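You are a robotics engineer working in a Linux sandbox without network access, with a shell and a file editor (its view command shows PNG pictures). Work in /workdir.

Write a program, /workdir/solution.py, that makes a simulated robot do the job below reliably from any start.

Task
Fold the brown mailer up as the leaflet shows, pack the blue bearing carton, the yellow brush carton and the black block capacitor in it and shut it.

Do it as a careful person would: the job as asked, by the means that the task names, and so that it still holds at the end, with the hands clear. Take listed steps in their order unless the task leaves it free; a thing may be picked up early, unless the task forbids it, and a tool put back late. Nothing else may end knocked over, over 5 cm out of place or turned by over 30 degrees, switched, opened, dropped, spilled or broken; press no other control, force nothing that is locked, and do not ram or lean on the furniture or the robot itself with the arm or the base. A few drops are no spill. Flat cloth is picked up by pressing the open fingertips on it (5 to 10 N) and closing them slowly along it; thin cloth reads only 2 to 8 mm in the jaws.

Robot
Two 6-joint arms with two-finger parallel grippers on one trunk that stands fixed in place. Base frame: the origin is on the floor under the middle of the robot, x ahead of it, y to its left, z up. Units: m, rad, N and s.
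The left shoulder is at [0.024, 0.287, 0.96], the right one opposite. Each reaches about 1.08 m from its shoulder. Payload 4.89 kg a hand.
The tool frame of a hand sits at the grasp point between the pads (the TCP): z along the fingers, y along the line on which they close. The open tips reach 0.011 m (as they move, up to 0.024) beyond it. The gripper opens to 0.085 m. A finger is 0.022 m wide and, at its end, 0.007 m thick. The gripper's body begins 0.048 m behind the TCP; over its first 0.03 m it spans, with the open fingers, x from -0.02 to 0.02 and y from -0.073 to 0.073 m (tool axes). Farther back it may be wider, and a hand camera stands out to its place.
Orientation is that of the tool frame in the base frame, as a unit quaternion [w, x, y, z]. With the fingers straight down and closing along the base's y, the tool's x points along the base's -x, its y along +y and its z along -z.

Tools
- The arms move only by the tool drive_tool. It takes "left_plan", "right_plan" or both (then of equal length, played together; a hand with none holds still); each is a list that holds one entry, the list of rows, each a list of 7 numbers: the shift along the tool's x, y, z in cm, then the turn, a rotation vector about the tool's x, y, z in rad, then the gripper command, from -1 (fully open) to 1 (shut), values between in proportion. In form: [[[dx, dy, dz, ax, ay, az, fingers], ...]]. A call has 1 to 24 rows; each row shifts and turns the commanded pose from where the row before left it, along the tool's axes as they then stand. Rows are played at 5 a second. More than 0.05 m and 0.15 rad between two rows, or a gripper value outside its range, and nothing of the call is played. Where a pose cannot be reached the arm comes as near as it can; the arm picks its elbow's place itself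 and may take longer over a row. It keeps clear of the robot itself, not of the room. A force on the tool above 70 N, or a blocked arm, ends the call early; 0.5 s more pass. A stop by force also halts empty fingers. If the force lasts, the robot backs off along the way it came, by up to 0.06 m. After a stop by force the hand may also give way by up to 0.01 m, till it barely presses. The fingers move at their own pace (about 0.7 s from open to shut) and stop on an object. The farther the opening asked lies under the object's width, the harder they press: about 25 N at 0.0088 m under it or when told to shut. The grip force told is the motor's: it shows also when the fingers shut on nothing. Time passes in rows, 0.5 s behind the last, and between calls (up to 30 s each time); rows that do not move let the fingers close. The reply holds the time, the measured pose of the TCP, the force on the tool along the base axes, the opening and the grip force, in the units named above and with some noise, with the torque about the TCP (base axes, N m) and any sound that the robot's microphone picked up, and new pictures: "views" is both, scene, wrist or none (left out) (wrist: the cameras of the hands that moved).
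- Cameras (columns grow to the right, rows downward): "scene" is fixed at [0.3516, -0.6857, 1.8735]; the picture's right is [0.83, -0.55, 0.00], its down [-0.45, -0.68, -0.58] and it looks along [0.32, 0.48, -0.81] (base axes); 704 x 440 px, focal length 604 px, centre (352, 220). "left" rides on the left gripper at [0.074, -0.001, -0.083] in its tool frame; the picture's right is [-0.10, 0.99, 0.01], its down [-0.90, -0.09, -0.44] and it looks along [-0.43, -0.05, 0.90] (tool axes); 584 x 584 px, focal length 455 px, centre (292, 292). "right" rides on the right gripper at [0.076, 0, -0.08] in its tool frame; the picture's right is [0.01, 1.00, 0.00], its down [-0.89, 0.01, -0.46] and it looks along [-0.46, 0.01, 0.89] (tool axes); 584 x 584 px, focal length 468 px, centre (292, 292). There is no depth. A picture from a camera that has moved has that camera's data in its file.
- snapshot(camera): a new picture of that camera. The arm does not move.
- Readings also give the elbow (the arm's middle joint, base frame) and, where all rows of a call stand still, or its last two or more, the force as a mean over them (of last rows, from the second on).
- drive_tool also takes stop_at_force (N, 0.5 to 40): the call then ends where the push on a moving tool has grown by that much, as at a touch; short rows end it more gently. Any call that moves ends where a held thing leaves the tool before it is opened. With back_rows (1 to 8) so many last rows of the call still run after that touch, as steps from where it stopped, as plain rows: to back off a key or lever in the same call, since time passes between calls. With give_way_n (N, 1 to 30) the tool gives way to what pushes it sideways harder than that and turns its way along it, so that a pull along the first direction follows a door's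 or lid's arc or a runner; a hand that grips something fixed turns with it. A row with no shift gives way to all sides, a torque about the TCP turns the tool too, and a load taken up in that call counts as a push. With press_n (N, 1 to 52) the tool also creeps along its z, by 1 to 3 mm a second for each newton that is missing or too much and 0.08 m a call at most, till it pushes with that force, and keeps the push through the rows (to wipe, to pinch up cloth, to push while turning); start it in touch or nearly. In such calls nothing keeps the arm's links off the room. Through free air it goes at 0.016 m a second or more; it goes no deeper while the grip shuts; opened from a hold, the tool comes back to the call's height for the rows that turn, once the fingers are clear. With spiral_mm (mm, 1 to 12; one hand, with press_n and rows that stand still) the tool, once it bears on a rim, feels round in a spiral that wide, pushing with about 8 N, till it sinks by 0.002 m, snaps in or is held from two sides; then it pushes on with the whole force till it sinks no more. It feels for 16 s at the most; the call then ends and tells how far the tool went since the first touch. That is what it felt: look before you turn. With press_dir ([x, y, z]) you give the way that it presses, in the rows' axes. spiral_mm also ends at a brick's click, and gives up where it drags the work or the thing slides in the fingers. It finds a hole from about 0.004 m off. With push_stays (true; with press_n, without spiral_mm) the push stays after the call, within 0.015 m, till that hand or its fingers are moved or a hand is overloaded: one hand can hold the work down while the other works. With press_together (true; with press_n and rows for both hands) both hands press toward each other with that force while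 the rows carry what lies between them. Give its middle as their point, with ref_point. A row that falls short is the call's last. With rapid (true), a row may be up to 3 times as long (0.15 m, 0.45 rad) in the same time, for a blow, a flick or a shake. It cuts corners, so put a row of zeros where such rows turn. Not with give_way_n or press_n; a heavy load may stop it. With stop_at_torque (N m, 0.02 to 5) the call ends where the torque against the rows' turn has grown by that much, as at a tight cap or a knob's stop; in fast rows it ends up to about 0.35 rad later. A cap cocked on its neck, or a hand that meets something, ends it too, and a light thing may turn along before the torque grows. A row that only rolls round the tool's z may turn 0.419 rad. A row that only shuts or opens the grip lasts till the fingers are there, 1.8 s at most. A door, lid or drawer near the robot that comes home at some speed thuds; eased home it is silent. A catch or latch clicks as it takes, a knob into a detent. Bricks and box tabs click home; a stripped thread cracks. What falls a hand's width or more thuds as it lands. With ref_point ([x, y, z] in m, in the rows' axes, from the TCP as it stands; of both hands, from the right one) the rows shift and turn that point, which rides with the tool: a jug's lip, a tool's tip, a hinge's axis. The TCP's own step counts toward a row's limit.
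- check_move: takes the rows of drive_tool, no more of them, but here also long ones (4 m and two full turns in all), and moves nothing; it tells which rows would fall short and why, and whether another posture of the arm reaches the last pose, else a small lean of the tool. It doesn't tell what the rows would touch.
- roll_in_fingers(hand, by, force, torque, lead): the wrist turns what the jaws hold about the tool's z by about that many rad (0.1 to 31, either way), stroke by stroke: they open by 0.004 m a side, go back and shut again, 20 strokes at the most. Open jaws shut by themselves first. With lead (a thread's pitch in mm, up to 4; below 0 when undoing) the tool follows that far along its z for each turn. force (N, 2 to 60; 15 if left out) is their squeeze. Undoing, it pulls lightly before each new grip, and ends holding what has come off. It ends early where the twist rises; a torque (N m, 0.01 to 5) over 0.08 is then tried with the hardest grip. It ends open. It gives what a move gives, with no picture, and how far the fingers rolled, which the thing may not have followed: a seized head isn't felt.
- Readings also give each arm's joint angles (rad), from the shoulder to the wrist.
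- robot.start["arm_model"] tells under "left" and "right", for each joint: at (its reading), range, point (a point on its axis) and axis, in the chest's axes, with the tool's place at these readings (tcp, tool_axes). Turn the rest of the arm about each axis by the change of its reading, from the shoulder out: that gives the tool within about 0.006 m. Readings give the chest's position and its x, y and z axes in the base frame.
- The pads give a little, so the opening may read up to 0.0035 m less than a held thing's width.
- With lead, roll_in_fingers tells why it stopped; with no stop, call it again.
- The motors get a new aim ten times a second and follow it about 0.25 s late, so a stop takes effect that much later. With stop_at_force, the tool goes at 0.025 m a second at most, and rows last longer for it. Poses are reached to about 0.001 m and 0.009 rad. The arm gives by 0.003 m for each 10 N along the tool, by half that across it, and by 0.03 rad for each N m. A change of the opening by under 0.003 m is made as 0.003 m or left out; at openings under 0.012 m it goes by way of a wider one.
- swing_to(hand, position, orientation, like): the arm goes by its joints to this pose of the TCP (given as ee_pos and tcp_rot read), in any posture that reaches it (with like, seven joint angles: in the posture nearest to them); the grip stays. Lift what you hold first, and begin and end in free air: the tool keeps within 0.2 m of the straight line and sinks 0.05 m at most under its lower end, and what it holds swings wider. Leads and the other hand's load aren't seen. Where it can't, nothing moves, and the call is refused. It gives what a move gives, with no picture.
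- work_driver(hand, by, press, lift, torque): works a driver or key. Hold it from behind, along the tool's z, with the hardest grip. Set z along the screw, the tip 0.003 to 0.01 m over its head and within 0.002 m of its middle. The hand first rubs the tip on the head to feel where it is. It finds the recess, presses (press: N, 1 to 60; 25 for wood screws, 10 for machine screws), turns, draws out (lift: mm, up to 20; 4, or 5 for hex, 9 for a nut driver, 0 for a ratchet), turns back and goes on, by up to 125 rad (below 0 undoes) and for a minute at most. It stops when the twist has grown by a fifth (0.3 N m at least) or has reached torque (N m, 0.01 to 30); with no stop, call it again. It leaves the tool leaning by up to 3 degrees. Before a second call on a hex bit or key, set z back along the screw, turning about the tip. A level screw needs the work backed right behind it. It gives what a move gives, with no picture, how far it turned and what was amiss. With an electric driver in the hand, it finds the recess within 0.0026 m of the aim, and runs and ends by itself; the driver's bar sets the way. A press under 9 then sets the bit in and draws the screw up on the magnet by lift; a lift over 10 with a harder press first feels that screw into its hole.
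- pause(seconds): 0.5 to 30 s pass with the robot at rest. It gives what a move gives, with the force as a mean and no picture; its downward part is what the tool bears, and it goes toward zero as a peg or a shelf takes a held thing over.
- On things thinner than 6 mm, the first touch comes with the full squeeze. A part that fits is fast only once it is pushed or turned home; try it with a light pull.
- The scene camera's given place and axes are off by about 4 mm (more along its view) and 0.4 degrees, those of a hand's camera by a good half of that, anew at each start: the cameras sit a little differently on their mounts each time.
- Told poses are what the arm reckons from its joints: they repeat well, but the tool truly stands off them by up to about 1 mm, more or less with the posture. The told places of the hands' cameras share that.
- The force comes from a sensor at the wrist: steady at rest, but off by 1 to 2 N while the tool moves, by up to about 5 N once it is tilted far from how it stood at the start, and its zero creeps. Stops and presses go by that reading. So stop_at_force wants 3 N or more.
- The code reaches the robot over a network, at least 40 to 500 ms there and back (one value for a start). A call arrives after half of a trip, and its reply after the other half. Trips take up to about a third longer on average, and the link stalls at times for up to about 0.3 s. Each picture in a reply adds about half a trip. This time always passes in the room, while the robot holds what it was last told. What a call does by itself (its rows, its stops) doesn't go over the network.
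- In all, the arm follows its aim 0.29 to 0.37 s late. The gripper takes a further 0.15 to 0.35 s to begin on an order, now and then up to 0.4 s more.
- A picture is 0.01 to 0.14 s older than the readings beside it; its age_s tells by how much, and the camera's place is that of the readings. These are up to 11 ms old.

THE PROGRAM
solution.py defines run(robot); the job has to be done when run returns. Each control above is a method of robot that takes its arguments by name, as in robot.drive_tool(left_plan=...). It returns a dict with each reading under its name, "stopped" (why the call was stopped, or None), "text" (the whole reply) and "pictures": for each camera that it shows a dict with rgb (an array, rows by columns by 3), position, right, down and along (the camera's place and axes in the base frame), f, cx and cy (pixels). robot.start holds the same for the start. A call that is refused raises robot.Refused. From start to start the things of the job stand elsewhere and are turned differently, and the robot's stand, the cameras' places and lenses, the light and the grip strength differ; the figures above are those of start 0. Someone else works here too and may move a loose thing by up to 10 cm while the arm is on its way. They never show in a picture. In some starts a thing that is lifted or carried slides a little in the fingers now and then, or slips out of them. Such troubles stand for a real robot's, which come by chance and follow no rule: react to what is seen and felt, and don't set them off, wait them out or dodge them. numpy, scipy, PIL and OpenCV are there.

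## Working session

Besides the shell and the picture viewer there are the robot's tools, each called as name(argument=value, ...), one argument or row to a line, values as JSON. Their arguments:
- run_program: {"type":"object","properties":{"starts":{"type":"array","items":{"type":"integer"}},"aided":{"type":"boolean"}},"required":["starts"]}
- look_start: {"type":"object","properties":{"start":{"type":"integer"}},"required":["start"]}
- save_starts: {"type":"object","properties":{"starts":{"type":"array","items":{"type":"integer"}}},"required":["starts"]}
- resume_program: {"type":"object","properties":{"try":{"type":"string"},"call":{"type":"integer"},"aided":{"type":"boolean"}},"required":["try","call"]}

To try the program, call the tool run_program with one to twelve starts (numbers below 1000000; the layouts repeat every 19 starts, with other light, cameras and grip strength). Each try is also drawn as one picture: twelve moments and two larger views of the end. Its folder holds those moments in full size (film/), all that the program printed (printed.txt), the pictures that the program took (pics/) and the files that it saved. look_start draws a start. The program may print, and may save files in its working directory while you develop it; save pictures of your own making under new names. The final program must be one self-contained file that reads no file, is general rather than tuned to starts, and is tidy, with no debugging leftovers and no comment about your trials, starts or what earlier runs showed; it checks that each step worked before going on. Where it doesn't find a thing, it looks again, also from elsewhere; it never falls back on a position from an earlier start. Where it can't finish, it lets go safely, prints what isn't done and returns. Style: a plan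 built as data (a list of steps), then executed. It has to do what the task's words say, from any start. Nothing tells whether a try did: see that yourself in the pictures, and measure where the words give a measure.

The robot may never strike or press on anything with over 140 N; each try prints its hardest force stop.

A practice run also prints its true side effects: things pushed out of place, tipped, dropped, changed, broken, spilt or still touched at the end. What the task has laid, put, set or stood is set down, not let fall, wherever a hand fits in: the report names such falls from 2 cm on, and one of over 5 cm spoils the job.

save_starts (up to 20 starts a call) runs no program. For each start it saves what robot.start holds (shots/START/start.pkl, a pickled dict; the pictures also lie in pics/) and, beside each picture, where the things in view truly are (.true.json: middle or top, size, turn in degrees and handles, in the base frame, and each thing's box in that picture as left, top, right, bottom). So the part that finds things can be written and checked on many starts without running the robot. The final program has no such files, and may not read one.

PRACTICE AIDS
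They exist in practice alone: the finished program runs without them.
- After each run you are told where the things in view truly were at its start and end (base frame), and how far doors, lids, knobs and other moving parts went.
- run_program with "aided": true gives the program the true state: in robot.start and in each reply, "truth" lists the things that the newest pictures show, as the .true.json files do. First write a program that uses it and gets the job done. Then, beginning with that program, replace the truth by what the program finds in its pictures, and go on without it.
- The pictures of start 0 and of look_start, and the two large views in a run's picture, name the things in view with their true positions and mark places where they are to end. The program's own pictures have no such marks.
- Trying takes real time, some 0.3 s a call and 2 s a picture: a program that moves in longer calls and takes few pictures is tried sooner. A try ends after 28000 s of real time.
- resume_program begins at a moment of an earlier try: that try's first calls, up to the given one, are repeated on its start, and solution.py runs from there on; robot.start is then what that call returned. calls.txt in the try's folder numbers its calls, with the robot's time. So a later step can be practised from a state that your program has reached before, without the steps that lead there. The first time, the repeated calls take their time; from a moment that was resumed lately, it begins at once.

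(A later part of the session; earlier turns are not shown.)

```bash
cd /workdir && ls && cat dev/ylib.py
```

```text
dev
pics
runs
shots
solution.py
start0
import numpy as np, cv2
from scipy.spatial.transform import Rotation as Rot
np.set_printoptions(precision=1,suppress=True,linewidth=200)
DOWN=np.diag([-1.,1.,-1.])
def rot_of(q): return Rot.from_quat([q[1],q[2],q[3],q[0]]).as_matrix()
def turn(*v): return Rot.from_rotvec(v,degrees=True).as_matrix()
def sin(a): return np.sin(np.radians(a))
def cos(a): return np.cos(np.radians(a))
def reach(w): return 11+np.sqrt(57.5**2-(37-(85.4-w)/2)**2)-44
SHORT={'front wall':'FW','back wall':'BW','lid':'LID','tuck flap':'TUCK','left front ear':'LFE','left back ear':'LBE','right front ear':'RFE','right back ear':'RBE','left outer wall':'LO','left wall top':'LT','left inner wall':'LI','right outer wall':'RO','right wall top':'RT','right inner wall':'RI','left lid wing':'LW','right lid wing':'RW'}
HIDE='RO RT RI LO LT LI RFE RBE LFE LBE'.split()
class Hand:
    def __init__(s,rig,name):
        s.rig=rig;s.name=name;s.side=1 if name=='left' else -1
        s.sync();w=s.read('width')*1000;s.aim=(*s.aim[:2],0 if w<3.5 else min(w,85))
    def read(s,k): return np.array(s.rig.st[s.name+'_'+k])
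    def sync(s): s.aim=(s.read('ee_pos')*1000,rot_of(s.read('tcp_rot')),getattr(s,'aim',(0,0,0))[2])
    def ori(s,fwd=0,inward=0,spin=0):
        "spin>0 turns the camera from the robot's side to the hand's own outer side"
        return turn(-s.side*inward,-fwd,0)@turn(0,0,-s.side*spin)@DOWN
    def at(s,p,o,w=0,pt=(0,0,0)):
        "p=(u,out,z); pt as for the right hand"
        R=s.rig.F@(s.ori(*o) if len(np.shape(o))==1 else o)
        return (s.rig.o+s.rig.F@(np.array(p,float)*[1,s.side,1])-R@(np.array(pt,float)*[1,-s.side,1]+[0,0,reach(w)]),R,w)
    def low(s,p,o,w=0):
        R=s.ori(*o);return s.at(np.array(p,float)+[0,0,10.4*abs(R[2,0])+(w/2+4.3)*abs(R[2,1])],o,w)
    def by(s,d,w=None):
        p,R,w0=s.aim;return (p+s.rig.F@(np.array(d,float)*[1,s.side,1]),R,w0 if w is None else w)
    def go(s,*poses,**kw): return s.rig.go({s:poses},**kw)
    def tip(s): return s.rig.F.T@(s.read('ee_pos')*1000-s.rig.o+rot_of(s.read('tcp_rot'))[:,2]*reach(s.read('width')*1000))
    def force(s): return s.rig.F.T@s.read('contact_force')
    def dense(s,poses,step,tn):
        out=[];p0,R0,w0=s.aim
        for p,R,w in poses:
            rv=Rot.from_matrix(R0.T@R).as_rotvec()
            n=int(max(np.linalg.norm(p-p0)/step,np.linalg.norm(rv)/tn,abs(w-w0)/max(step,3)))+1
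            for i in range(1,n+1): out.append((p0+(p-p0)*i/n,R0@Rot.from_rotvec(rv*i/n).as_matrix(),w0+(w-w0)*i/n if abs(w-w0)>7 else w))
            p0,R0,w0=p,R,w
        return out
class Rig:
    def __init__(s,robot,frame=None):
        s.r=robot;s.st=robot.start;s.th={};s.ang={}
        for t in robot.start.get('truth',[]): s.th[t['name']]=t
        if 'left_ee_pos' not in s.st: s.st=robot.pause(seconds=.5)
        s.L=Hand(s,'left');s.R=Hand(s,'right')
        if frame is None:
            s.o=np.array([0,0,s.th['brown mailer']['foot_top_z'][0]*1000]);s.reframe()
        else: s.o=np.array(frame[:3],float);s.F=turn(0,0,frame[3])
    def reframe(s):
        t=s.th['brown mailer'];s.o=np.array([t['centre'][0]*1000,t['centre'][1]*1000,s.o[2]]);s.F=turn(0,0,t['yaw']+90)
        print('     frame',s.o,t['yaw']+90)
    def go(s,moves,step=40,tn=.14,tag='',**kw):
        paths={h:h.dense([ps] if len(ps)==3 and np.isscalar(ps[2]) else ps,step,tn) for h,ps in moves.items()}
        n=max(map(len,paths.values()))
        for h in paths: paths[h]+=[paths[h][-1]]*(n-len(paths[h]))
        k=-24
        while k+24<n:
            a={};k+=24
            for h,path in paths.items():
                rows=[]
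                for p,R,w in path[k:k+24]:
                    p0,R0,_=h.aim
                    rows.append([float(x) for x in[*(R0.T@(p-p0)/10),*Rot.from_matrix(R0.T@R).as_rotvec(),1-2*w/85]]);h.aim=(p,R,w)
                a[h.name+'_plan']=[rows]
            s.st=s.r.drive_tool(**a,**kw)
            odd=[l for l in s.st['text'].split('\n') if l and not l.startswith(('left_','right_','chest','time','left joints allow','right joints allow','stops so far'))]
            if odd: print('   !',odd)
            if s.st['stopped'] and 'left the tool' in s.st['text']:
                import re;row=k+int(re.search(r'in row (\d+)',s.st['text']).group(1))-1
                keep={h:paths[h][row] if h in paths else h.aim for h in(s.L,s.R)}
                for h in keep: h.sync();h.aim=(*h.aim[:2],keep[h][2])
                s.go(keep,step=4);k=row+1-24;continue
            if s.st['stopped'] or 'press_n' in kw or 'give_way_n' in kw or any('short by' in l for l in odd):
                for h in (s.L,s.R) if s.st['stopped'] else paths: h.sync()
                if s.st['stopped']:
                    if 'stop_at_force' not in kw: s.say('STOP');s.look('scene',*paths);raise SystemExit
                    break
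        if tag: s.say(tag)
        return s.st
    def model(s,act='',**ang):
        if hasattr(type(s.r),'model'): s.r.model(act,ang)
    def say(s,tag):
        if hasattr(type(s.r),'report'): return s.r.report(tag)
        print(tag,'t',s.st['time'],*[f"{h.name[0].upper()}{h.tip()} F{h.force()} w{h.read('width')*1000:.1f}".replace('  ',' ') for h in(s.L,s.R)])
    def look(s,*cams):
        seen={}
        for c in cams or('scene',):
            r=s.r.snapshot(camera=getattr(c,'name',c))
            for t in r.get('truth',[]): s.th[t['name']]=t;seen[t['name']]=t
        for a,b in SHORT.items():
            if 'brown mailer '+a in seen: s.ang[b]=seen['brown mailer '+a]['now']
        m=seen.get('brown mailer')
        if seen: print('     box',*((s.F.T@(np.array(m['centre'])*1000-s.o),m['yaw']+90,m['tilt']) if m else ()),' '.join(f"{b}={seen['brown mailer '+a]['now']:.0f}" for a,b in SHORT.items() if 'brown mailer '+a in seen and abs(seen['brown mailer '+a]['now'])>1.9 and b not in HIDE))
def hold(h,p,o,w,depth=10,above=40,tag='hold'):
    h.go(h.low((*p,above),o,w),h.low((*p,7),o,w),step=30)
    press(h,4.2+depth,tag,depth)
def press(h,dz,tag='',depth=10):
    p,R,w=h.aim;d=p[:2]-[60,420*h.side];d/=np.linalg.norm(d)
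    h.go((p-[*(d*depth*.12),dz],R,w),step=4,tag=tag)
def release(h,dz=20):
    w=h.aim[2];h.go(h.by((0,0,dz),min(85,w+6) if w else 0),step=4)
def wait(x,t): x.st=x.r.pause(seconds=t)
```

```bash
cd /workdir && cat dev/sa.py dev/sd.py dev/se.py; tail -60 dev/run036.py
```

```text
def stage_a(x):
    L,R=x.L,x.R
    oh=(0,15,90);pt=(0,42.6,0)
    x.go({L:L.low((85,0,50),oh,30),R:R.at((-120,25,50),(5,0,90),85,pt)})
    hold(L,(85,0),oh,30,12)
    R.go(R.at((-118,25,10),(5,0,90),85,pt),R.at((-118,25,-.8),(5,0,90),85,pt),step=8)
    R.go(R.at((-107.5,25,-.8),(5,0,90),85,pt),step=3,tag='edge')
    r=149
    R.go(*[R.at((41.5-r*cos(a)-1.2*sin(a),25,1.4-1.2*cos(a)+r*sin(a)),(5+a*.3,0,90),85,pt) for a in (.5,1,2,3,4,6,8,10,12,15,18,21,24,27,30,34,38,42,46,50)],tag='arc');wait(x,5)
    x.look(R)
    R.go(*[R.at((41.5-r*cos(a)-1.2*sin(a),25,1.4-1.2*cos(a)+r*sin(a)),(5+a*.3,0,90),85,pt) for a,r in ((44,149),(38,149),(32,149),(27,149),(24,149.5),(23,150),(22,151),(21,153),(21,156),(21,160),(21,170))])
    x.look(R);x.reframe()
    ow=(40,0,90);pt=(0,-4.3,0)
    R.go(R.at((-135,45,50),ow,0,pt),R.at((-120,45,15),ow,0,pt),R.at((-92,45,15),ow,0,pt),step=15,tag='support')
    oh=(0,0,0)
    release(L)
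    L.go(L.by((0,0,30)),L.low((25,55,50),oh,40),L.low((25,55,14),oh,40),tag='over')
    x.look(R)
    L.go(L.low((29,55,4),oh,40),step=3);press(L,11,'base')
    x.look(R,L);x.reframe()
    def fw(a,r=63): return R.at((-41.5-r*cos(a)-1.4*sin(a),45,1.4-1.4*cos(a)+r*sin(a)),ow,0,pt)
    R.go(*[fw(a) for a in range(20,141,10)],tag='front');wait(x,8)
    x.look(R,'scene')
    R.go(*[fw(a) for a in range(120,59,-15)])
    x.look(R);x.reframe()
    ow=(24,51,0)
    def rod(a,out=62,s=170): return R.at((41.5+s*cos(a)+14*sin(a),out,1.4+s*sin(a)-14*cos(a)),ow,0,(0,0,-8))
    R.go(R.by((-30,20,40)),R.at((0,200,130),ow),R.at((215,130,100),ow),rod(13,110),rod(13),tag='under')
    x.look(R,'scene')
    release(L)
    hold(L,(-20,45),oh,40,10,12)
    R.go(*[rod(a) for a in range(15,91,5)],tag='raise')
    x.look(R,'scene')
    R.go(*[rod(a) for a in range(80,39,-10)])
    x.look(R);x.reframe()
    release(L)
    oh=(0,20,90)
    L.go(L.by((0,0,100)),L.low((0,180,100),oh,50))
    hold(L,(0,180),oh,50,14)
    R.go(*[rod(a) for a in range(45,141,5)],tag='over');wait(x,8)
    x.look(R,L,'scene')
    R.go(*[rod(a) for a in range(130,59,-10)])
    x.look(R,L,'scene')
    release(L,25)
    R.go(R.by((0,60,20)),tag='end')
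SWEEP=[(22,21),(32,14.4),(38,8),(36,-1),(32,-7)]
def grip(H,a,pitch=0,r=45,w=0,dz=0,out=45):
    p=np.array([-83-r*cos(a),r*sin(a)+1.4]);p=np.array([[cos(pitch),sin(pitch)],[-sin(pitch),cos(pitch)]])@p
    return H.at((41.5+p[0],out,p[1]+dz),(90-a-pitch,0,90),w)
def ears(x,W,H,fw=81.5,bw=78):
    n=W.name[0].upper()
    x.model(FW=fw,BW=bw)
    x.go({H:[grip(H,fw,r=130,w=30),grip(H,fw,r=85,w=30)],W:[W.at((-10,165,110),(20,8,25))]},tag='above')
    H.go(grip(H,fw,w=30),step=10);H.go(grip(H,fw),tag='grip')
    for e,wall,fwd,path in ((1,bw,27,[(0,62,25,30),(-10,49,25,30),(-8,46,25,30),(3,41,20,30),(13,32,10,30),(22,21,0,26),(32,14.4,0,22),(37,8,0,19),(36,-1,0,17),(32,-7,0,17)]),
                            (-1,fw,6,[(-2,62,-15,44),(-2,51,-15,44),(-1,46,-15,44),(7,43,-15,44),(16,35,-8,44)]+[(*p,0,40) for p in SWEEP])):
        k=n+('FE','BE')[e>0]
        def at(du,dv,spin,z,up=0): return W.at((e*(41.5+z/np.tan(np.radians(wall))-du),94.9+dv,z+up),(fwd,10,spin),0,(0,0,-8))
        W.go(at(path[0][0]+20*(e>0),*path[0][1:],up=55),at(*path[0]),step=25)
        x.model(k)
        W.go(at(*path[1]),at(*path[2]),step=4,tag='ear touch')
        W.go(*[at(*p) for p in path[3:]],step=6,tag='ear in');wait(x,2)
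        x.look(W)
        x.model(k,**{k:80})
        W.go(*[at(*p) for p in path[-2:5:-1]],at(34,28,0,44),at(34+15*(e>0),30,0,44,up=45),step=10)
        x.look(W);x.model()
def wall(x,W,H,fw=77):
    n=W.name[0].upper()
    o=(40,0,90);pt=(0,-4.3,0)
    W.go(W.by((0,0,30)),W.at((-40,200,110),(20,0,60)),W.at((-70,225,40),o,0,pt),tag='ready')
    H.go(*[grip(H,fw+2,p) for p in range(5,26,5)],step=6,tag='tilt')
    x.look(W)
    W.go(W.at((-55,222,15),o,0,pt),W.at((-22,222,15),o,0,pt),step=8,tag='under')
    def lift(a,r=125,u=-22): return W.at((u,98.4+r*cos(a)+11.8*sin(a),1.4+r*sin(a)-18*cos(a)),o,0,pt)
    H.go(*[grip(H,fw+2,p) for p in range(20,-1,-5)],grip(H,90,dz=-1),step=6,tag='level')
    x.look(W,H)
    x.model(n+'O:'+n+'I',FW=90)
    W.go(*[lift(a) for a in range(15,96,5)],tag='lifted');wait(x,3)
    x.look(W)
    x.model(n+'O:'+n+'I',**{n+'O':42})
    W.go(*[lift(a) for a in range(85,24,-10)],tag='back')
    x.look(W)
    x.model()
    w=62
    def A(out,z,w=w,lean=10): return W.at((0,out,z),(0,lean,0),w,(0,w/2+3.5,-9.5))
    def about(c,a,r): return A(c[0]+r*cos(a)+10.9*sin(a),c[1]+r*sin(a)-10.9*cos(a))
    W.go(W.by((0,30,0)),A(245,85),tag='turn')
    x.model(n+'O:'+n+'I')
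    W.go(*[A(98.4+147*cos(a)+7,1.4+147*sin(a)-13) for a in range(35,91,5)],step=15,tag='up')
    x.look(W)
    x.model(n+'T:'+n+'I',**{n+'O':90})
    W.go(*[about((98.4,72.3),a,r) for a,r in zip(range(100,181,10),np.linspace(63,53,9))],tag='over')
    x.look(W)
    x.model(n+'I',**{n+'T':90})
    W.go(A(45,70),A(45,55),A(50,45,54,10),step=5,tag='down')
    x.look(W)
    W.go(A(62,40,37,8),W.at((0,85,20),(0,0,0),31),W.at((0,85,11),(0,0,0),31),step=4,tag='close')
    x.look(W)
    W.go(*[W.at((0,100-w/2,z),(0,0,0),w) for w,z in((27,11),(24,11.5),(21,12),(18,12.5),(15,13),(12,13.5)) for _ in range(3)],step=3,tag='pinch')
    x.look(W)
    W.go(W.at((0,95,13),(0,0,0),0),tag='tight')
    x.look(W)
    W.go(W.by((0,0,0),20));W.go(W.by((0,0,80)),step=10)
    W.go(W.at((0,92,90),(5,0,0),0));W.go(W.at((0,92,67),(5,0,0),0),step=3,tag='seat');W.go(W.by((0,0,50)))
    x.look(W,H,'scene')
    H.go(H.by((0,0,0),40));H.go(H.by((0,0,60)),step=10)
def take(H,out=55):
    H.go(grip(H,90,r=110,w=30,out=out),grip(H,90,r=85,w=30,out=out));H.go(grip(H,90,w=30,out=out),step=10);H.go(grip(H,90,out=out),tag='grip')
def drop(H):
    H.go(H.by((0,0,0),30));H.go(H.by((0,0,40)),H.by((-40,0,60)),H.by((-40,60,110)),step=15,tag='drop')
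def upright(x,W,bw=72):
    def B(a,w=50): return W.at((41.5+214.5*cos(a)+1.4-w/2,62,214.5*sin(a)-20),(0,10,90),w)
    W.go(W.at((90,62,240),(0,10,90),50),B(bw-3),tag='straddle')
    W.go(*[B(a) for a in range(bw,97,2)],tag='upright');x.look(W,'scene')
    x.model(BW=91,LID=1)
    W.go(B(88),step=5);W.go(W.by((0,0,35)),tag='off');x.look(W)
def wing(x,W):
    n=W.name[0].upper()+'W'
    def P(f,r=42,up=0):
        c=1.4+10.4*abs(cos(f))+11*abs(sin(f))
        return W.at((39.5-r*sin(f)+c*cos(f),86.5+r*cos(f)+c*sin(f),113+up),(25,np.interp(f,(60,130),(10,22)),0),0,(0,0,-6))
    W.go(W.at((45,160,215),(15,10,45)),P(-12,55,50),P(-12,52),step=25,tag='behind')
    x.model(n)
    W.go(*[P(f,np.interp(f,(0,60,100,160),(52,42,38,42))) for f in range(0,161,10)],tag='swept');wait(x,5);x.look(W,'scene')
    x.model(n,**{n:88})
    W.go(*[P(f,38) for f in range(150,69,-15)],P(70,42,60),tag='back');x.look(W);x.model()
def wings(x):
    L,R=x.L,x.R
    x.model(FW=90,BW=72,RO=90,RT=90,RI=90,RFE=90,RBE=90,LO=90,LT=90,LI=90,LFE=90,LBE=90)
    R.go(R.by((0,60,60)),R.at((20,100,240),(0,10,90),50),tag='clear')
    take(L);upright(x,R);wing(x,R)
    R.go(R.at((-70,130,170),(0,0,60),30),tag='aside')
    drop(L)
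    R.go(R.at((-70,55,140),(0,0,90),30),tag='aside')
    take(R)
    wing(x,L)
    drop(R)
def ridge(l): return np.array([41.5-79.4*sin(l),72.5+79.4*cos(l)])
def ontuck(l,t,a,n=0): return ridge(l)+a*np.array([-sin(t),cos(t)])+n*np.array([cos(t),sin(t)])
def tuck(x):
    H,W=x.L,x.R
    x.model(FW=90,BW=90,RO=90,RT=90,RI=90,RFE=90,RBE=90,LO=90,LT=90,LI=90,LFE=90,LBE=90,LW=91,RW=91)
    oh=(0,25,90);pt=(-10.4,0,0)
    def at(p,o,w,pt=(0,0,0)): return W.at((p[0],10,p[1]),o,w,pt)
    H.go(H.at((0,150,150),(10,20,45)),H.at((0,110,110),oh,56,pt),H.at((0,92,84),oh,56,pt));H.go(H.at((0,93,63),oh,56,pt),step=3,tag='hold')
    W.go(W.at((-40,60,240),(0,0,90),40),at((40,235),(0,0,90),40),at((40,188),(0,0,90),40));W.go(W.by((0,0,0),0),tag='grip')
    W.go(*[at(ontuck(min(5,t/4),t,36),(t,0,90),0) for t in range(5,61,5)],tag='bent');wait(x,2);x.look(W,'scene')
    x.model(LID=2,TUCK=28)
    W.go(*[at(ontuck(2,t,36),(t,0,90),0) for t in (50,40,32)]);W.go(W.by((0,0,0),40));W.go(at(ontuck(2,32,85),(32,0,90),40),tag='off');x.look(W,'scene')
    t0=x.ang.get('TUCK',28)+x.ang.get('LID',2)
    def edge(l,t,up=0):
        p=ontuck(l,t,64,1.4)+[14,up] if t<90 else ontuck(l,t,50,1.4)
        return at(p,(0,0,0),0,(-10.4,0,0))
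    W.go(edge(2,t0,25),edge(2,t0,8),tag='above');x.look(W)
    x.model('TUCK',LID=6)
    W.go(*[edge(np.interp(t,(t0,t0+20),(2,6)),t) for t in np.arange(t0,147,4)],tag='folded');wait(x,5);x.look(W,'scene')
    x.model('TUCK',LID=3,TUCK=75)
    W.go(*[edge(4,t) for t in np.arange(135,60,-10)],W.at((10,10,190),(0,0,0)),tag='up');x.look(W,'scene')
def shut(x):
    H,W=x.L,x.R
    def jaws(A,B):
        d=B-A;return W.at((*(A+B)[:1]/2,10,(A+B)[1]/2),(np.degrees(np.arctan2(d[1],d[0])),0,90),np.hypot(*d))
    def onlid(l,b): return ontuck(l,l,-b,1.4)
    def flat(l,t,a,more):
        A=ontuck(l,t,a,1.4);return jaws(A,np.array([ridge(l)[0]+more,A[1]]))
    def tent(l,T,a=40,b=34): return jaws(ontuck(l,l+T,a,1.4),onlid(l,b))
    W.go(flat(4,50,50,14),tag='ready')
    x.model()
    W.go(flat(5,70,44,10),flat(5,90,42,8),flat(7,110,42,5),step=5,tag='t1');x.look(W)
    W.go(tent(12,114,40,24),tent(18,122,40,30),tent(25,128),step=4,tag='t2');x.look(W)
    W.go(*[tent(l,128) for l in range(28,47,3)],step=4,tag='t3');x.look(W)
    W.go(*[tent(l,128) for l in range(49,59,3)],step=4,tag='t4');x.look(W)
    def push(l,f,w): B=onlid(l,34);return jaws(B-w*np.array([cos(f),sin(f)]),B)
    W.go(push(63,22,42),push(70,12,44),push(78,4,44),push(86,-3,42),push(94,-5,40),step=3,tag='t5');x.look(W)
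    W.go(push(104,-5,40),step=3,tag='t6');wait(x,4);x.look(W)
    release(W,40);x.look(W,'scene')
    R.go(R.at((-70,130,170),(0,0,60),30),tag='aside')
    drop(L)
    R.go(R.at((-70,55,140),(0,0,90),30),tag='aside')
    take(R)
    wing(x,L)
    drop(R)
def ridge(l): return np.array([41.5-79.4*sin(l),72.5+79.4*cos(l)])
def ontuck(l,t,a,n=0): return ridge(l)+a*np.array([-sin(t),cos(t)])+n*np.array([cos(t),sin(t)])
def tuck(x):
    H,W=x.L,x.R
    x.model(FW=90,BW=90,RO=90,RT=90,RI=90,RFE=90,RBE=90,LO=90,LT=90,LI=90,LFE=90,LBE=90,LW=91,RW=91)
    oh=(0,25,90);pt=(-10.4,0,0)
    def at(p,o,w,pt=(0,0,0)): return W.at((p[0],10,p[1]),o,w,pt)
    H.go(H.at((0,150,150),(10,20,45)),H.at((0,110,110),oh,56,pt),H.at((0,92,84),oh,56,pt));H.go(H.at((0,93,63),oh,56,pt),step=3,tag='hold')
    W.go(W.at((-40,60,240),(0,0,90),40),at((40,235),(0,0,90),40),at((40,188),(0,0,90),40));W.go(W.by((0,0,0),0),tag='grip')
    W.go(*[at(ontuck(min(5,t/4),t,36),(t,0,90),0) for t in range(5,61,5)],tag='bent');wait(x,2);x.look(W,'scene')
    x.model(LID=2,TUCK=28)
    W.go(*[at(ontuck(2,t,36),(t,0,90),0) for t in (50,40,32)]);W.go(W.by((0,0,0),40));W.go(at(ontuck(2,32,85),(32,0,90),40),tag='off');x.look(W,'scene')
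    t0=x.ang.get('TUCK',28)+x.ang.get('LID',2)
    def edge(l,t,up=0):
        p=ontuck(l,t,64,1.4)+[14,up] if t<90 else ontuck(l,t,50,1.4)
        return at(p,(0,0,0),0,(-10.4,0,0))
    W.go(edge(2,t0,25),edge(2,t0,8),tag='above');x.look(W)
    x.model('TUCK',LID=6)
    W.go(*[edge(np.interp(t,(t0,t0+20),(2,6)),t) for t in np.arange(t0,147,4)],tag='folded');wait(x,5);x.look(W,'scene')
    x.model('TUCK',LID=3,TUCK=75)
    W.go(*[edge(4,t) for t in np.arange(135,60,-10)],W.at((10,10,190),(0,0,0)),tag='up');x.look(W,'scene')
def shut(x):
    H,W=x.L,x.R
    def jaws(A,B):
        d=B-A;return W.at((*(A+B)[:1]/2,10,(A+B)[1]/2),(np.degrees(np.arctan2(d[1],d[0])),0,90),np.hypot(*d))
    def onlid(l,b): return ontuck(l,l,-b,1.4)
    def flat(l,t,a,more):
        A=ontuck(l,t,a,1.4);return jaws(A,np.array([ridge(l)[0]+more,A[1]]))
    def tent(l,T,a=40,b=34): return jaws(ontuck(l,l+T,a,1.4),onlid(l,b))
    W.go(flat(4,50,50,14),tag='ready')
    x.model()
    W.go(flat(5,70,44,10),flat(5,90,42,8),flat(7,110,42,5),step=5,tag='t1');x.look(W)
    W.go(tent(12,114,40,24),tent(18,122,40,30),tent(25,125),step=4,tag='t2');x.look(W)
    W.go(*[tent(l,125) for l in range(28,47,3)],step=4,tag='t3');x.look(W)
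    W.go(*[tent(l,125) for l in range(49,59,3)],step=4,tag='t4');x.look(W)
    def push(l,f,w): B=onlid(l,34);return jaws(B-w*np.array([cos(f),sin(f)]),B)
    W.go(push(63,22,42),push(70,12,44),push(78,4,44),push(86,-3,42),push(94,-5,40),step=3,tag='t5');x.look(W)
    W.go(push(104,-5,40),step=3,tag='t6');wait(x,10);x.look(W)
    W.go(W.by((0,0,40),46),step=2);x.look(W,'scene')
def run(robot):
    x=Rig(robot,(734,20,727.5,11));H=x.L;W=x.R;H.aim=(*H.aim[:2],58);release(H,25);wait(x,.5);H.sync()
    oh=(0,25,90);pt=(-10.4,0,0);H.go(H.at((0,92,84),oh,54,pt));H.go(H.at((0,93,63),oh,54,pt),step=3,tag='hold')
    t0=29
    def edge(l,t,up=0):
        p=ontuck(l,t,64,1.4)+[14,up] if t<90 else ontuck(l,t,50,1.4)
        return W.at((p[0],10,p[1]),(0,0,0),0,(-10.4,0,0))
    W.go(*[edge(np.interp(t,(t0,t0+20),(2,6)),t) for t in np.arange(t0,127,4)],*[edge(4,t) for t in np.arange(115,50,-10)],W.at((10,10,200),(0,0,0)),tag='up');x.look(W,'scene')
    shut(x)
    release(H,25);H.go(H.by((0,80,60)))
    o=(10,0,0)
    W.go(W.at((-60,0,130),(25,0,0)));wait(x,20);x.look(W)
    for z in (66,66,60):
        W.go(W.at((-24,0,100),o));W.go(W.at((-22,0,z),o),step=3,tag='press');wait(x,10)
        W.go(W.at((-24,0,95),o),step=2);x.look(W);wait(x,20);x.look(W)
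```

```bash
cd /workdir && cat dev/model.py dev/kin.py dev/fake.py dev/rect.py dev/pan.py dev/top.py dev/mont.py
```

```text
import numpy as np
from scipy.spatial.transform import Rotation as Rot
def sym(h): return h+[(u,-v) for u,v in h[::-1]]
def symu(h): return h+[(-u,v) for u,v in h[::-1]]
PAN={'BASE':(None,(0,0),(1,0),sym([(-41.5,98.4),(41.5,98.4)])),
 'FW':('BASE',(-41.5,0),(0,1),sym([(-41.5,95),(-112.2,95),(-112.2,10.5),(-104.8,7.4),(-101.7,0.1)])),
 'BW':('BASE',(41.5,0),(0,-1),sym([(41.5,95),(112.6,95)])),
 'LID':('BW',(112.6,0),(0,-1),sym([(112.6,87),(192,87)])),
 'TUCK':('LID',(192,0),(0,-1),sym([(192,82),(234,82),(245,79),(253,71),(256,60)]))}
for n,s in(('L',1),('R',-1)):
    m=lambda P:[(u,s*v) for u,v in P]
    ear=[(44,94.9),(44,128),(47,131),(94,131),(110,107),(111,94.9)]
    PAN[n+'FE']=('FW',(0,s*94.9),(s,0),m([(-u,v) for u,v in ear]))
    PAN[n+'BE']=('BW',(0,s*94.9),(s,0),m(ear))
    PAN[n+'O']=('BASE',(0,s*98.4),(s,0),m(symu([(43,98.4),(43,170.5)])))
    PAN[n+'T']=(n+'O',(0,s*169.3),(s,0),m(symu([(39.5,169.3),(39.5,176)])))
    PAN[n+'I']=(n+'T',(0,s*176),(s,0),m(symu([(39.5,176),(36,243.5),(9.5,243.5),(9.5,246)])))
    PAN[n+'W']=('LID',(0,s*86.5),(s,0),m([(113.5,86.5),(116,104),(124,121),(135,136),(147,148),(156,148),(165,141),(184,86.5)]))
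def frames(ang):
    T={'BASE':(np.eye(3),np.array([0,0,1.4]))}
    for n,(par,o,ax,_) in PAN.items():
        if par:
            R=Rot.from_rotvec(np.array([*ax,0.])*ang.get(n,0),degrees=True).as_matrix();o=np.array([*o,0.])
            Rp,tp=T[par];T[n]=(Rp@R,tp+Rp@(o-R@o))
    return T
def sdf(n,T,P):
    R,t=T[n];q=(P-t)@R;A=np.array(PAN[n][3],float);B=np.roll(A,-1,0);E=B-A
    d=q[:,None,:2]-A;k=np.clip((d*E).sum(2)/(E*E).sum(1),0,1);d2=np.linalg.norm(d-k[...,None]*E,axis=2).min(1)
    c=((A[:,1]>q[:,None,1])!=(B[:,1]>q[:,None,1]))&(d[...,0]<E[:,0]*d[...,1]/np.where(E[:,1]==0,1e-9,E[:,1]))
    d2=np.where(c.sum(1)%2,-d2,d2);dz=abs(q[:,2])-1.4
    return np.where((d2>0)&(dz>0),np.hypot(d2,dz),np.maximum(d2,dz)),q
def reach(w): return 11+np.sqrt(57.5**2-(37-(85.4-w)/2)**2)-44
_G={}
def gripper(w):
    "surface points in the TCP frame"
    w=round(w)
    if w in _G: return _G[w]
    rc=reach(w);h=w/2;out=[]
    def line(a,b,xs,st=3):
        for p in np.linspace(a,b,int(np.linalg.norm(np.subtract(a,b))/st)+2):
            for x in np.linspace(-xs,xs,7):
                for s in(-1,1): out.append((x,s*p[0],p[1]))
    line((h,rc),(h+4.3,rc),10.4,2);line((h,rc),(h,rc-37),10.4);line((h+4.3,rc),(h+13,rc-8),10.4);line((h+13,rc-8),(h+13,rc-37),10.4)
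    line((h+13,rc-37),(h+32,rc-48),14);line((h,rc-37),(h+1,rc-50),14);line((h+1,rc-50),(5,-48),19.5,5)
    kn=(62+w*.13,-62+w*.05);line((h+32,rc-48),kn,14,5);line(kn,(kn[0],kn[1]-18),14,5);line((kn[0],kn[1]-18),(40,-85),14,6)
    for z in range(-71,-250,-10):
        for a in np.arange(0,6.28,.25): out.append((40*np.cos(a),40*np.sin(a),z))
    for x0,x1,y,z0,z1 in((-55,-35,20,-66,-106),(60,90,18,-68,-100)):
        for x in np.linspace(x0,x1,4):
            for yy in np.linspace(-y,y,5):
                for z in np.linspace(z0,z1,5): out.append((x,yy,z))
    _G[w]=np.array(out);return _G[w]
import numpy as np,pickle,json
from scipy.spatial.transform import Rotation as Rot
AM=pickle.load(open('/workdir/shots/0/start.pkl','rb'))['arm_model']
LAY=[]
for s in range(19):
    t=[t for t in json.load(open(f'/workdir/shots/{s}/pics/000_scene.true.json'))['things'] if t['name']=='brown mailer'][0]
    LAY.append((*t['centre'][:2],t['foot_top_z'][0],t['yaw']+90))
def arm(h,p,R):
    "returns slack (m), wrist sine, list of capsules"
    s=1 if h=='left' else -1
    S=np.array([.06,.42*s,.96]);W=p-.242*R[:,2];d=W-S
    r=np.hypot(d[0],d[1]);az=np.arctan2(d[1],d[0])+s*np.arcsin(.134/r)
    e=np.array([np.cos(az),np.sin(az),0]);n=np.array([-e[1],e[0],0])
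    k=np.cross(R[:,2],n);sn=np.linalg.norm(k);k/=sn
    J5=W-.1*k;J4=J5+s*.127*n
    a,b=(J4-S)@e,J4[2]-S[2];D=np.hypot(a,b)
    ang=np.arctan2(b,a)+np.arccos(np.clip((D*D+.425**2-.392**2)/(2*D*.425),-1,1))
    E=S+.425*(np.cos(ang)*e+[0,0,np.sin(ang)])
    return .817-D,sn,[(E,J4,.042),(J4+s*.05*n,J5,.042),(J5-.05*k,W,.042),(W-.05*R[:,2],p-.11*R[:,2],.042)]
def balls(h,p,R,w):
    out=[]
    for a,b,r in arm(h,p,R)[2]:
        n=int(np.linalg.norm(b-a)/.02)+2
        out+=[(*x,r) for x in np.linspace(a,b,n)]
    rc=11+np.sqrt(57.5**2-(37-(85.4-w)/2)**2)-44
    L=[(76,0,-84,19),(50,0,-98,10),(-40,8,-80,16),(-40,-8,-80,16),(-40,0,-100,20),(0,0,-85,35)]
    for s in(-1,1):
        L+=[(0,s*(w/2+5),rc-z,11) for z in(11,22,33)]+[(0,s*(w/2+18),rc-48,16),(0,s*(w/4+35),-48,15),(0,s*(50+w/12),-66-w/8,14)]
    out+=[(*(p+R@np.array(l[:3])/1000),l[3]/1000) for l in L]
    return np.array(out)
def gap(A,B): return (np.linalg.norm(A[:,None,:3]-B[None,:,:3],axis=2)-A[:,None,3]-B[None,:,3]).min()
if __name__=='__main__':
    from xlib import *
    print(arm('left',np.array([.9191,-.0797,.9197]),rot_of([.216,0,.976,.001]))[:2],arm('left',np.array([.7105,.0223,1.0468]),rot_of([-.196,.002,.981,0]))[:2])
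    print(arm('right',np.array([.5409,-.4256,.9941]),DOWN)[2][0][0]*1000)
import sys,numpy as np,pickle,io,contextlib
sys.path.insert(0,'/workdir/dev')
from kin import *
import model as M
class Fake:
    def __init__(s,n):
        s.start=pickle.load(open(f'/workdir/shots/{n}/start.pkl','rb'));s.st=dict(s.start);s.st['text']='';s.st['stopped']=None
        s.log=[];s.clear();s.ang={};s.act=[];s.geo=False
    def clear(s): s.m=dict(slack=9,sine=9,gap=9,ly=-9,elb=9,low=9,near={},peak={})
    def pose(s,h): q=s.st[h+'_tcp_rot'];return np.array(s.st[h+'_ee_pos']),Rot.from_quat([*q[1:],q[0]]).as_matrix()
    def drive_tool(s,left_plan=None,right_plan=None,**k):
        n=len((left_plan or right_plan)[0])
        for i in range(n):
            B={}
            for h,pl in(('left',left_plan),('right',right_plan)):
                p,R=s.pose(h)
                if pl:
                    r=np.array(pl[0][i]);p=p+R@r[:3]/100;R=R@Rot.from_rotvec(r[3:6]).as_matrix();q=Rot.from_matrix(R).as_quat()
                    s.st[h+'_ee_pos']=p;s.st[h+'_tcp_rot']=[q[3],*q[:3]];s.st[h+'_width']=(1-r[6])*.0425
                a=arm(h,p,R);B[h]=balls(h,p,R,s.st[h+'_width']*1000)
                s.m['slack']=min(s.m['slack'],a[0]);s.m['sine']=min(s.m['sine'],a[1])
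                if h=='right': s.m['elb']=min(s.m['elb'],a[2][0][0][0])
            if s.geo: s.touch([h for h,pl in(('left',left_plan),('right',right_plan)) if pl])
            s.m['gap']=min(s.m['gap'],gap(B['left'],B['right']))
            b=B['left'];b=b[(b[:,2]-b[:,3]<1.08)&(b[:,0]>.55)]
            if len(b): s.m['ly']=max(s.m['ly'],(b[:,1]+b[:,3]).max())
        return dict(s.st)
    def model(s,act,ang): s.ang.update(ang);s.act=act.split();s.rest={a:s.ang.get(a,0) for a in s.act}
    def touch(s,moving):
        P={}
        for h in('left','right'):
            p,R=s.pose(h);P[h]=(p*1000+M.gripper(s.st[h+'_width']*1000)@R.T-s.x.o)@s.x.F
        Q=np.vstack([P[h] for h in moving])
        for a in s.act:
            d=lambda v:M.sdf(a.split(':')[-1],M.frames({**s.ang,a.split(':')[0]:v}),Q)[0].min()
            j=a.split(':')[0];v=s.ang.get(j,0)+25
            while d(v)<0 and v<175: v+=5
            while v>s.rest.get(a,0) and d(v-1)>0: v-=1
            s.ang[j]=v;dd,q=M.sdf(a.split(':')[-1],M.frames(s.ang),Q)
            s.m['peak'].setdefault(a,[]).append((v,*(q[dd.argmin(),:2] if dd.min()<2 else (0,0))))
        T=M.frames(s.ang)
        for h in P:
            for n in list(M.PAN)+['table']:
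                if h in moving and n in [a.split(':')[-1] for a in s.act]: continue
                d=P[h][:,2].min() if n=='table' else M.sdf(n,T,P[h])[0].min();k=h[0]+':'+n
                if d<7: s.m['near'][k]=min(s.m['near'].get(k,9),round(d))
    def snapshot(s,camera): return {}
    def pause(s,seconds): return dict(s.st)
    def report(s,tag): s.log.append((tag,s.m));s.clear()
if __name__=='__main__':
    g={};exec(open('/workdir/solution.py').read(),g);logs=[]
    import os;NS=eval(os.environ.get('NS','range(19)'))
    for n in NS:
        f=Fake(n);x=g['Rig'](f,(*np.array(LAY[n][:3])*1000,LAY[n][3]))
        f.x=x;f.geo=len(NS)==1;x.reframe=lambda:0
        for a in sys.argv[1:]: exec(a if '(' in a else a+'(x)',g,{'x':x})
        logs.append(f.log)
    for i,(tag,_) in enumerate(logs[0]):
        o=f'{tag:10}'
        for k in('slack','sine','gap','ly','elb'):
            v=np.array([l[i][1][k] for l in logs]);j=v.argmax() if k=='ly' else v.argmin();o+=f' {k} {v[j]*1000:4.0f}@{NS[j]:<2}'
        m=logs[0][i][1]
        if len(NS)==1: o=f"{tag:10} gap {m['gap']*1000:.0f} "
        print(o,*[f'{k}={v}' for k,v in m['near'].items()],*[a+' '+' '.join('%.0f(%.0f,%.0f)'%t for t in v[::-max(1,len(v)//9)][::-1] if t[1] or t[2]) for a,v in m['peak'].items()])
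import json,numpy as np,cv2,sys
def load(p):
    d=json.load(open(p+'.json'));d={k:np.array(v) for k,v in d.items()};d['rgb']=cv2.imread(p+'.png')[...,::-1].copy();return d
def project(pic,P):
    d=P-pic['position'];z=d@pic['along']
    return np.stack([pic['cx']+pic['f']*(d@pic['right'])/z,pic['cy']+pic['f']*(d@pic['down'])/z],-1)
if __name__=='__main__':
    pic=load('runs/002_start0/pics/003_left')
    a=np.radians(4);u=np.array([np.cos(a),np.sin(a),0]);v=np.array([-np.sin(a),np.cos(a),0])
    U,V=np.meshgrid(np.arange(280,-140,-1/3)/1000,np.arange(270,-270,-1/3)/1000,indexing='ij')
    P=np.array([0.726,0.012,0.731])+U[...,None]*u+V[...,None]*v
    m=project(pic,P).astype(np.float32)-0.5
    im=cv2.remap(pic['rgb'],m[...,0],m[...,1],cv2.INTER_CUBIC)
    im=np.clip(im*1.5,0,255).astype(np.uint8)
    for x in range(-140,281,20):
        r=(280-x)*3;im[max(r-0,0):r+1,::4]=255;cv2.putText(im,str(x),(2,r),0,.4,(255,255,0))
    for x in range(-260,261,20):
        r=(270-x)*3;im[::4,r:r+1]=255;cv2.putText(im,str(x),(r,12),0,.4,(255,255,0))
    cv2.imwrite('/tmp/a.png',im[...,::-1])
import sys;sys.path.insert(0,'/workdir/dev')
from rect import *;import model as M
from scipy.spatial.transform import Rotation as Rot
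def world(fr,T,n,P):
    R,t=T[n];return (np.array(fr[:3])+(P@R.T+t)@Rot.from_euler('z',fr[3],degrees=True).as_matrix().T)/1000
def flat(f,fr,ang,n,ur,vr,z,k=8):
    pic=load(f);U,V=np.meshgrid(np.arange(*ur,1/k),np.arange(*vr,1/k))
    m=project(pic,world(fr,M.frames(ang),n,np.stack([U,V,U*0+z],-1))).astype(np.float32)-.5
    im=cv2.remap(pic['rgb'],m[...,0],m[...,1],cv2.INTER_CUBIC)[...,::-1].copy()
    for v in range(vr[0],vr[1],5): im[(v-vr[0])*k,::6]=255;cv2.putText(im,str(v),(0,(v-vr[0])*k),0,.4,(0,255,255))
    return im
def over(f,fr,ang,s=2,g=.6):
    pic=load(f);im=cv2.resize((255*(pic['rgb'][...,::-1]/255)**g).astype(np.uint8),None,fx=s,fy=s,interpolation=cv2.INTER_CUBIC);T=M.frames(ang)
    for n in M.PAN:
        P=np.c_[np.array(M.PAN[n][3],float),np.zeros(len(M.PAN[n][3]))];W=world(fr,T,n,P)
        if ((W-pic['position'])@pic['along']).min()>.01: cv2.polylines(im,[(project(pic,W)*s*16).astype(np.int32)],True,(0,255,255),1,cv2.LINE_AA,4)
    return im
import sys;sys.path.insert(0,'/workdir/dev')
from rect import *;from kin import LAY
ims=[]
for s in eval(sys.argv[1]):
    pic=load(f'/workdir/shots/{s}/pics/000_scene');k=3.5
    X,Y=np.meshgrid(np.arange(1300,400,-k),np.arange(750,-600,-k),indexing='ij')
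    m=project(pic,np.stack([X/1000,Y/1000,X*0+LAY[s][2]],-1)).astype(np.float32)-.5
    im=(255*(cv2.remap(pic['rgb'],m[...,0],m[...,1],cv2.INTER_LINEAR)[...,::-1]/255)**.65).astype(np.uint8)
    for x in range(500,1300,100): im[int((1300-x)/k),::5]=255
    for y in range(-400,750,200): im[::5,int((750-y)/k)]=255
    cv2.putText(im,str(s),(3,20),0,.7,(0,255,255),2);ims.append(im)
while len(ims)%4: ims.append(im*0)
cv2.imwrite('/tmp/a.png',np.vstack([np.hstack(ims[i:i+4]) for i in range(0,len(ims),4)]))
import sys,glob,numpy as np,cv2,os
# usage: mont.py run pattern cols height [first last]
run=sorted(glob.glob('/workdir/runs/'+sys.argv[1]+'*'))[-1]
fs=[f for f in sorted(glob.glob(run+'/pics/*'+sys.argv[2]+'*.png')) if not os.path.basename(f).startswith('000')]
cols=int(sys.argv[3]);H=int(sys.argv[4])
if len(sys.argv)>5: fs=eval('fs['+sys.argv[5]+']')
ims=[]
for f in fs:
    im=cv2.imread(f)
    if 'scene' not in f: im=im[::-1,::-1]
    else:
        c=[int(a) for a in os.environ.get('CROP','190,70,280').split(',')];im=im[c[1]:c[1]+c[2],c[0]:c[0]+c[2]]
    im=cv2.resize(im,(H,H),interpolation=cv2.INTER_CUBIC if H>im.shape[0] else cv2.INTER_AREA)
    im=(255*(im/255.)**float(os.environ.get('G',.7))).astype(np.uint8)
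    cv2.putText(im,os.path.basename(f)[:-4],(3,14),0,.5,(0,255,255));ims.append(im)
while len(ims)%cols: ims.append(ims[0]*0)
cv2.imwrite('/tmp/a.png',np.vstack([np.hstack(ims[i:i+cols]) for i in range(0,len(ims),cols)]))
print(run,len(fs))
```

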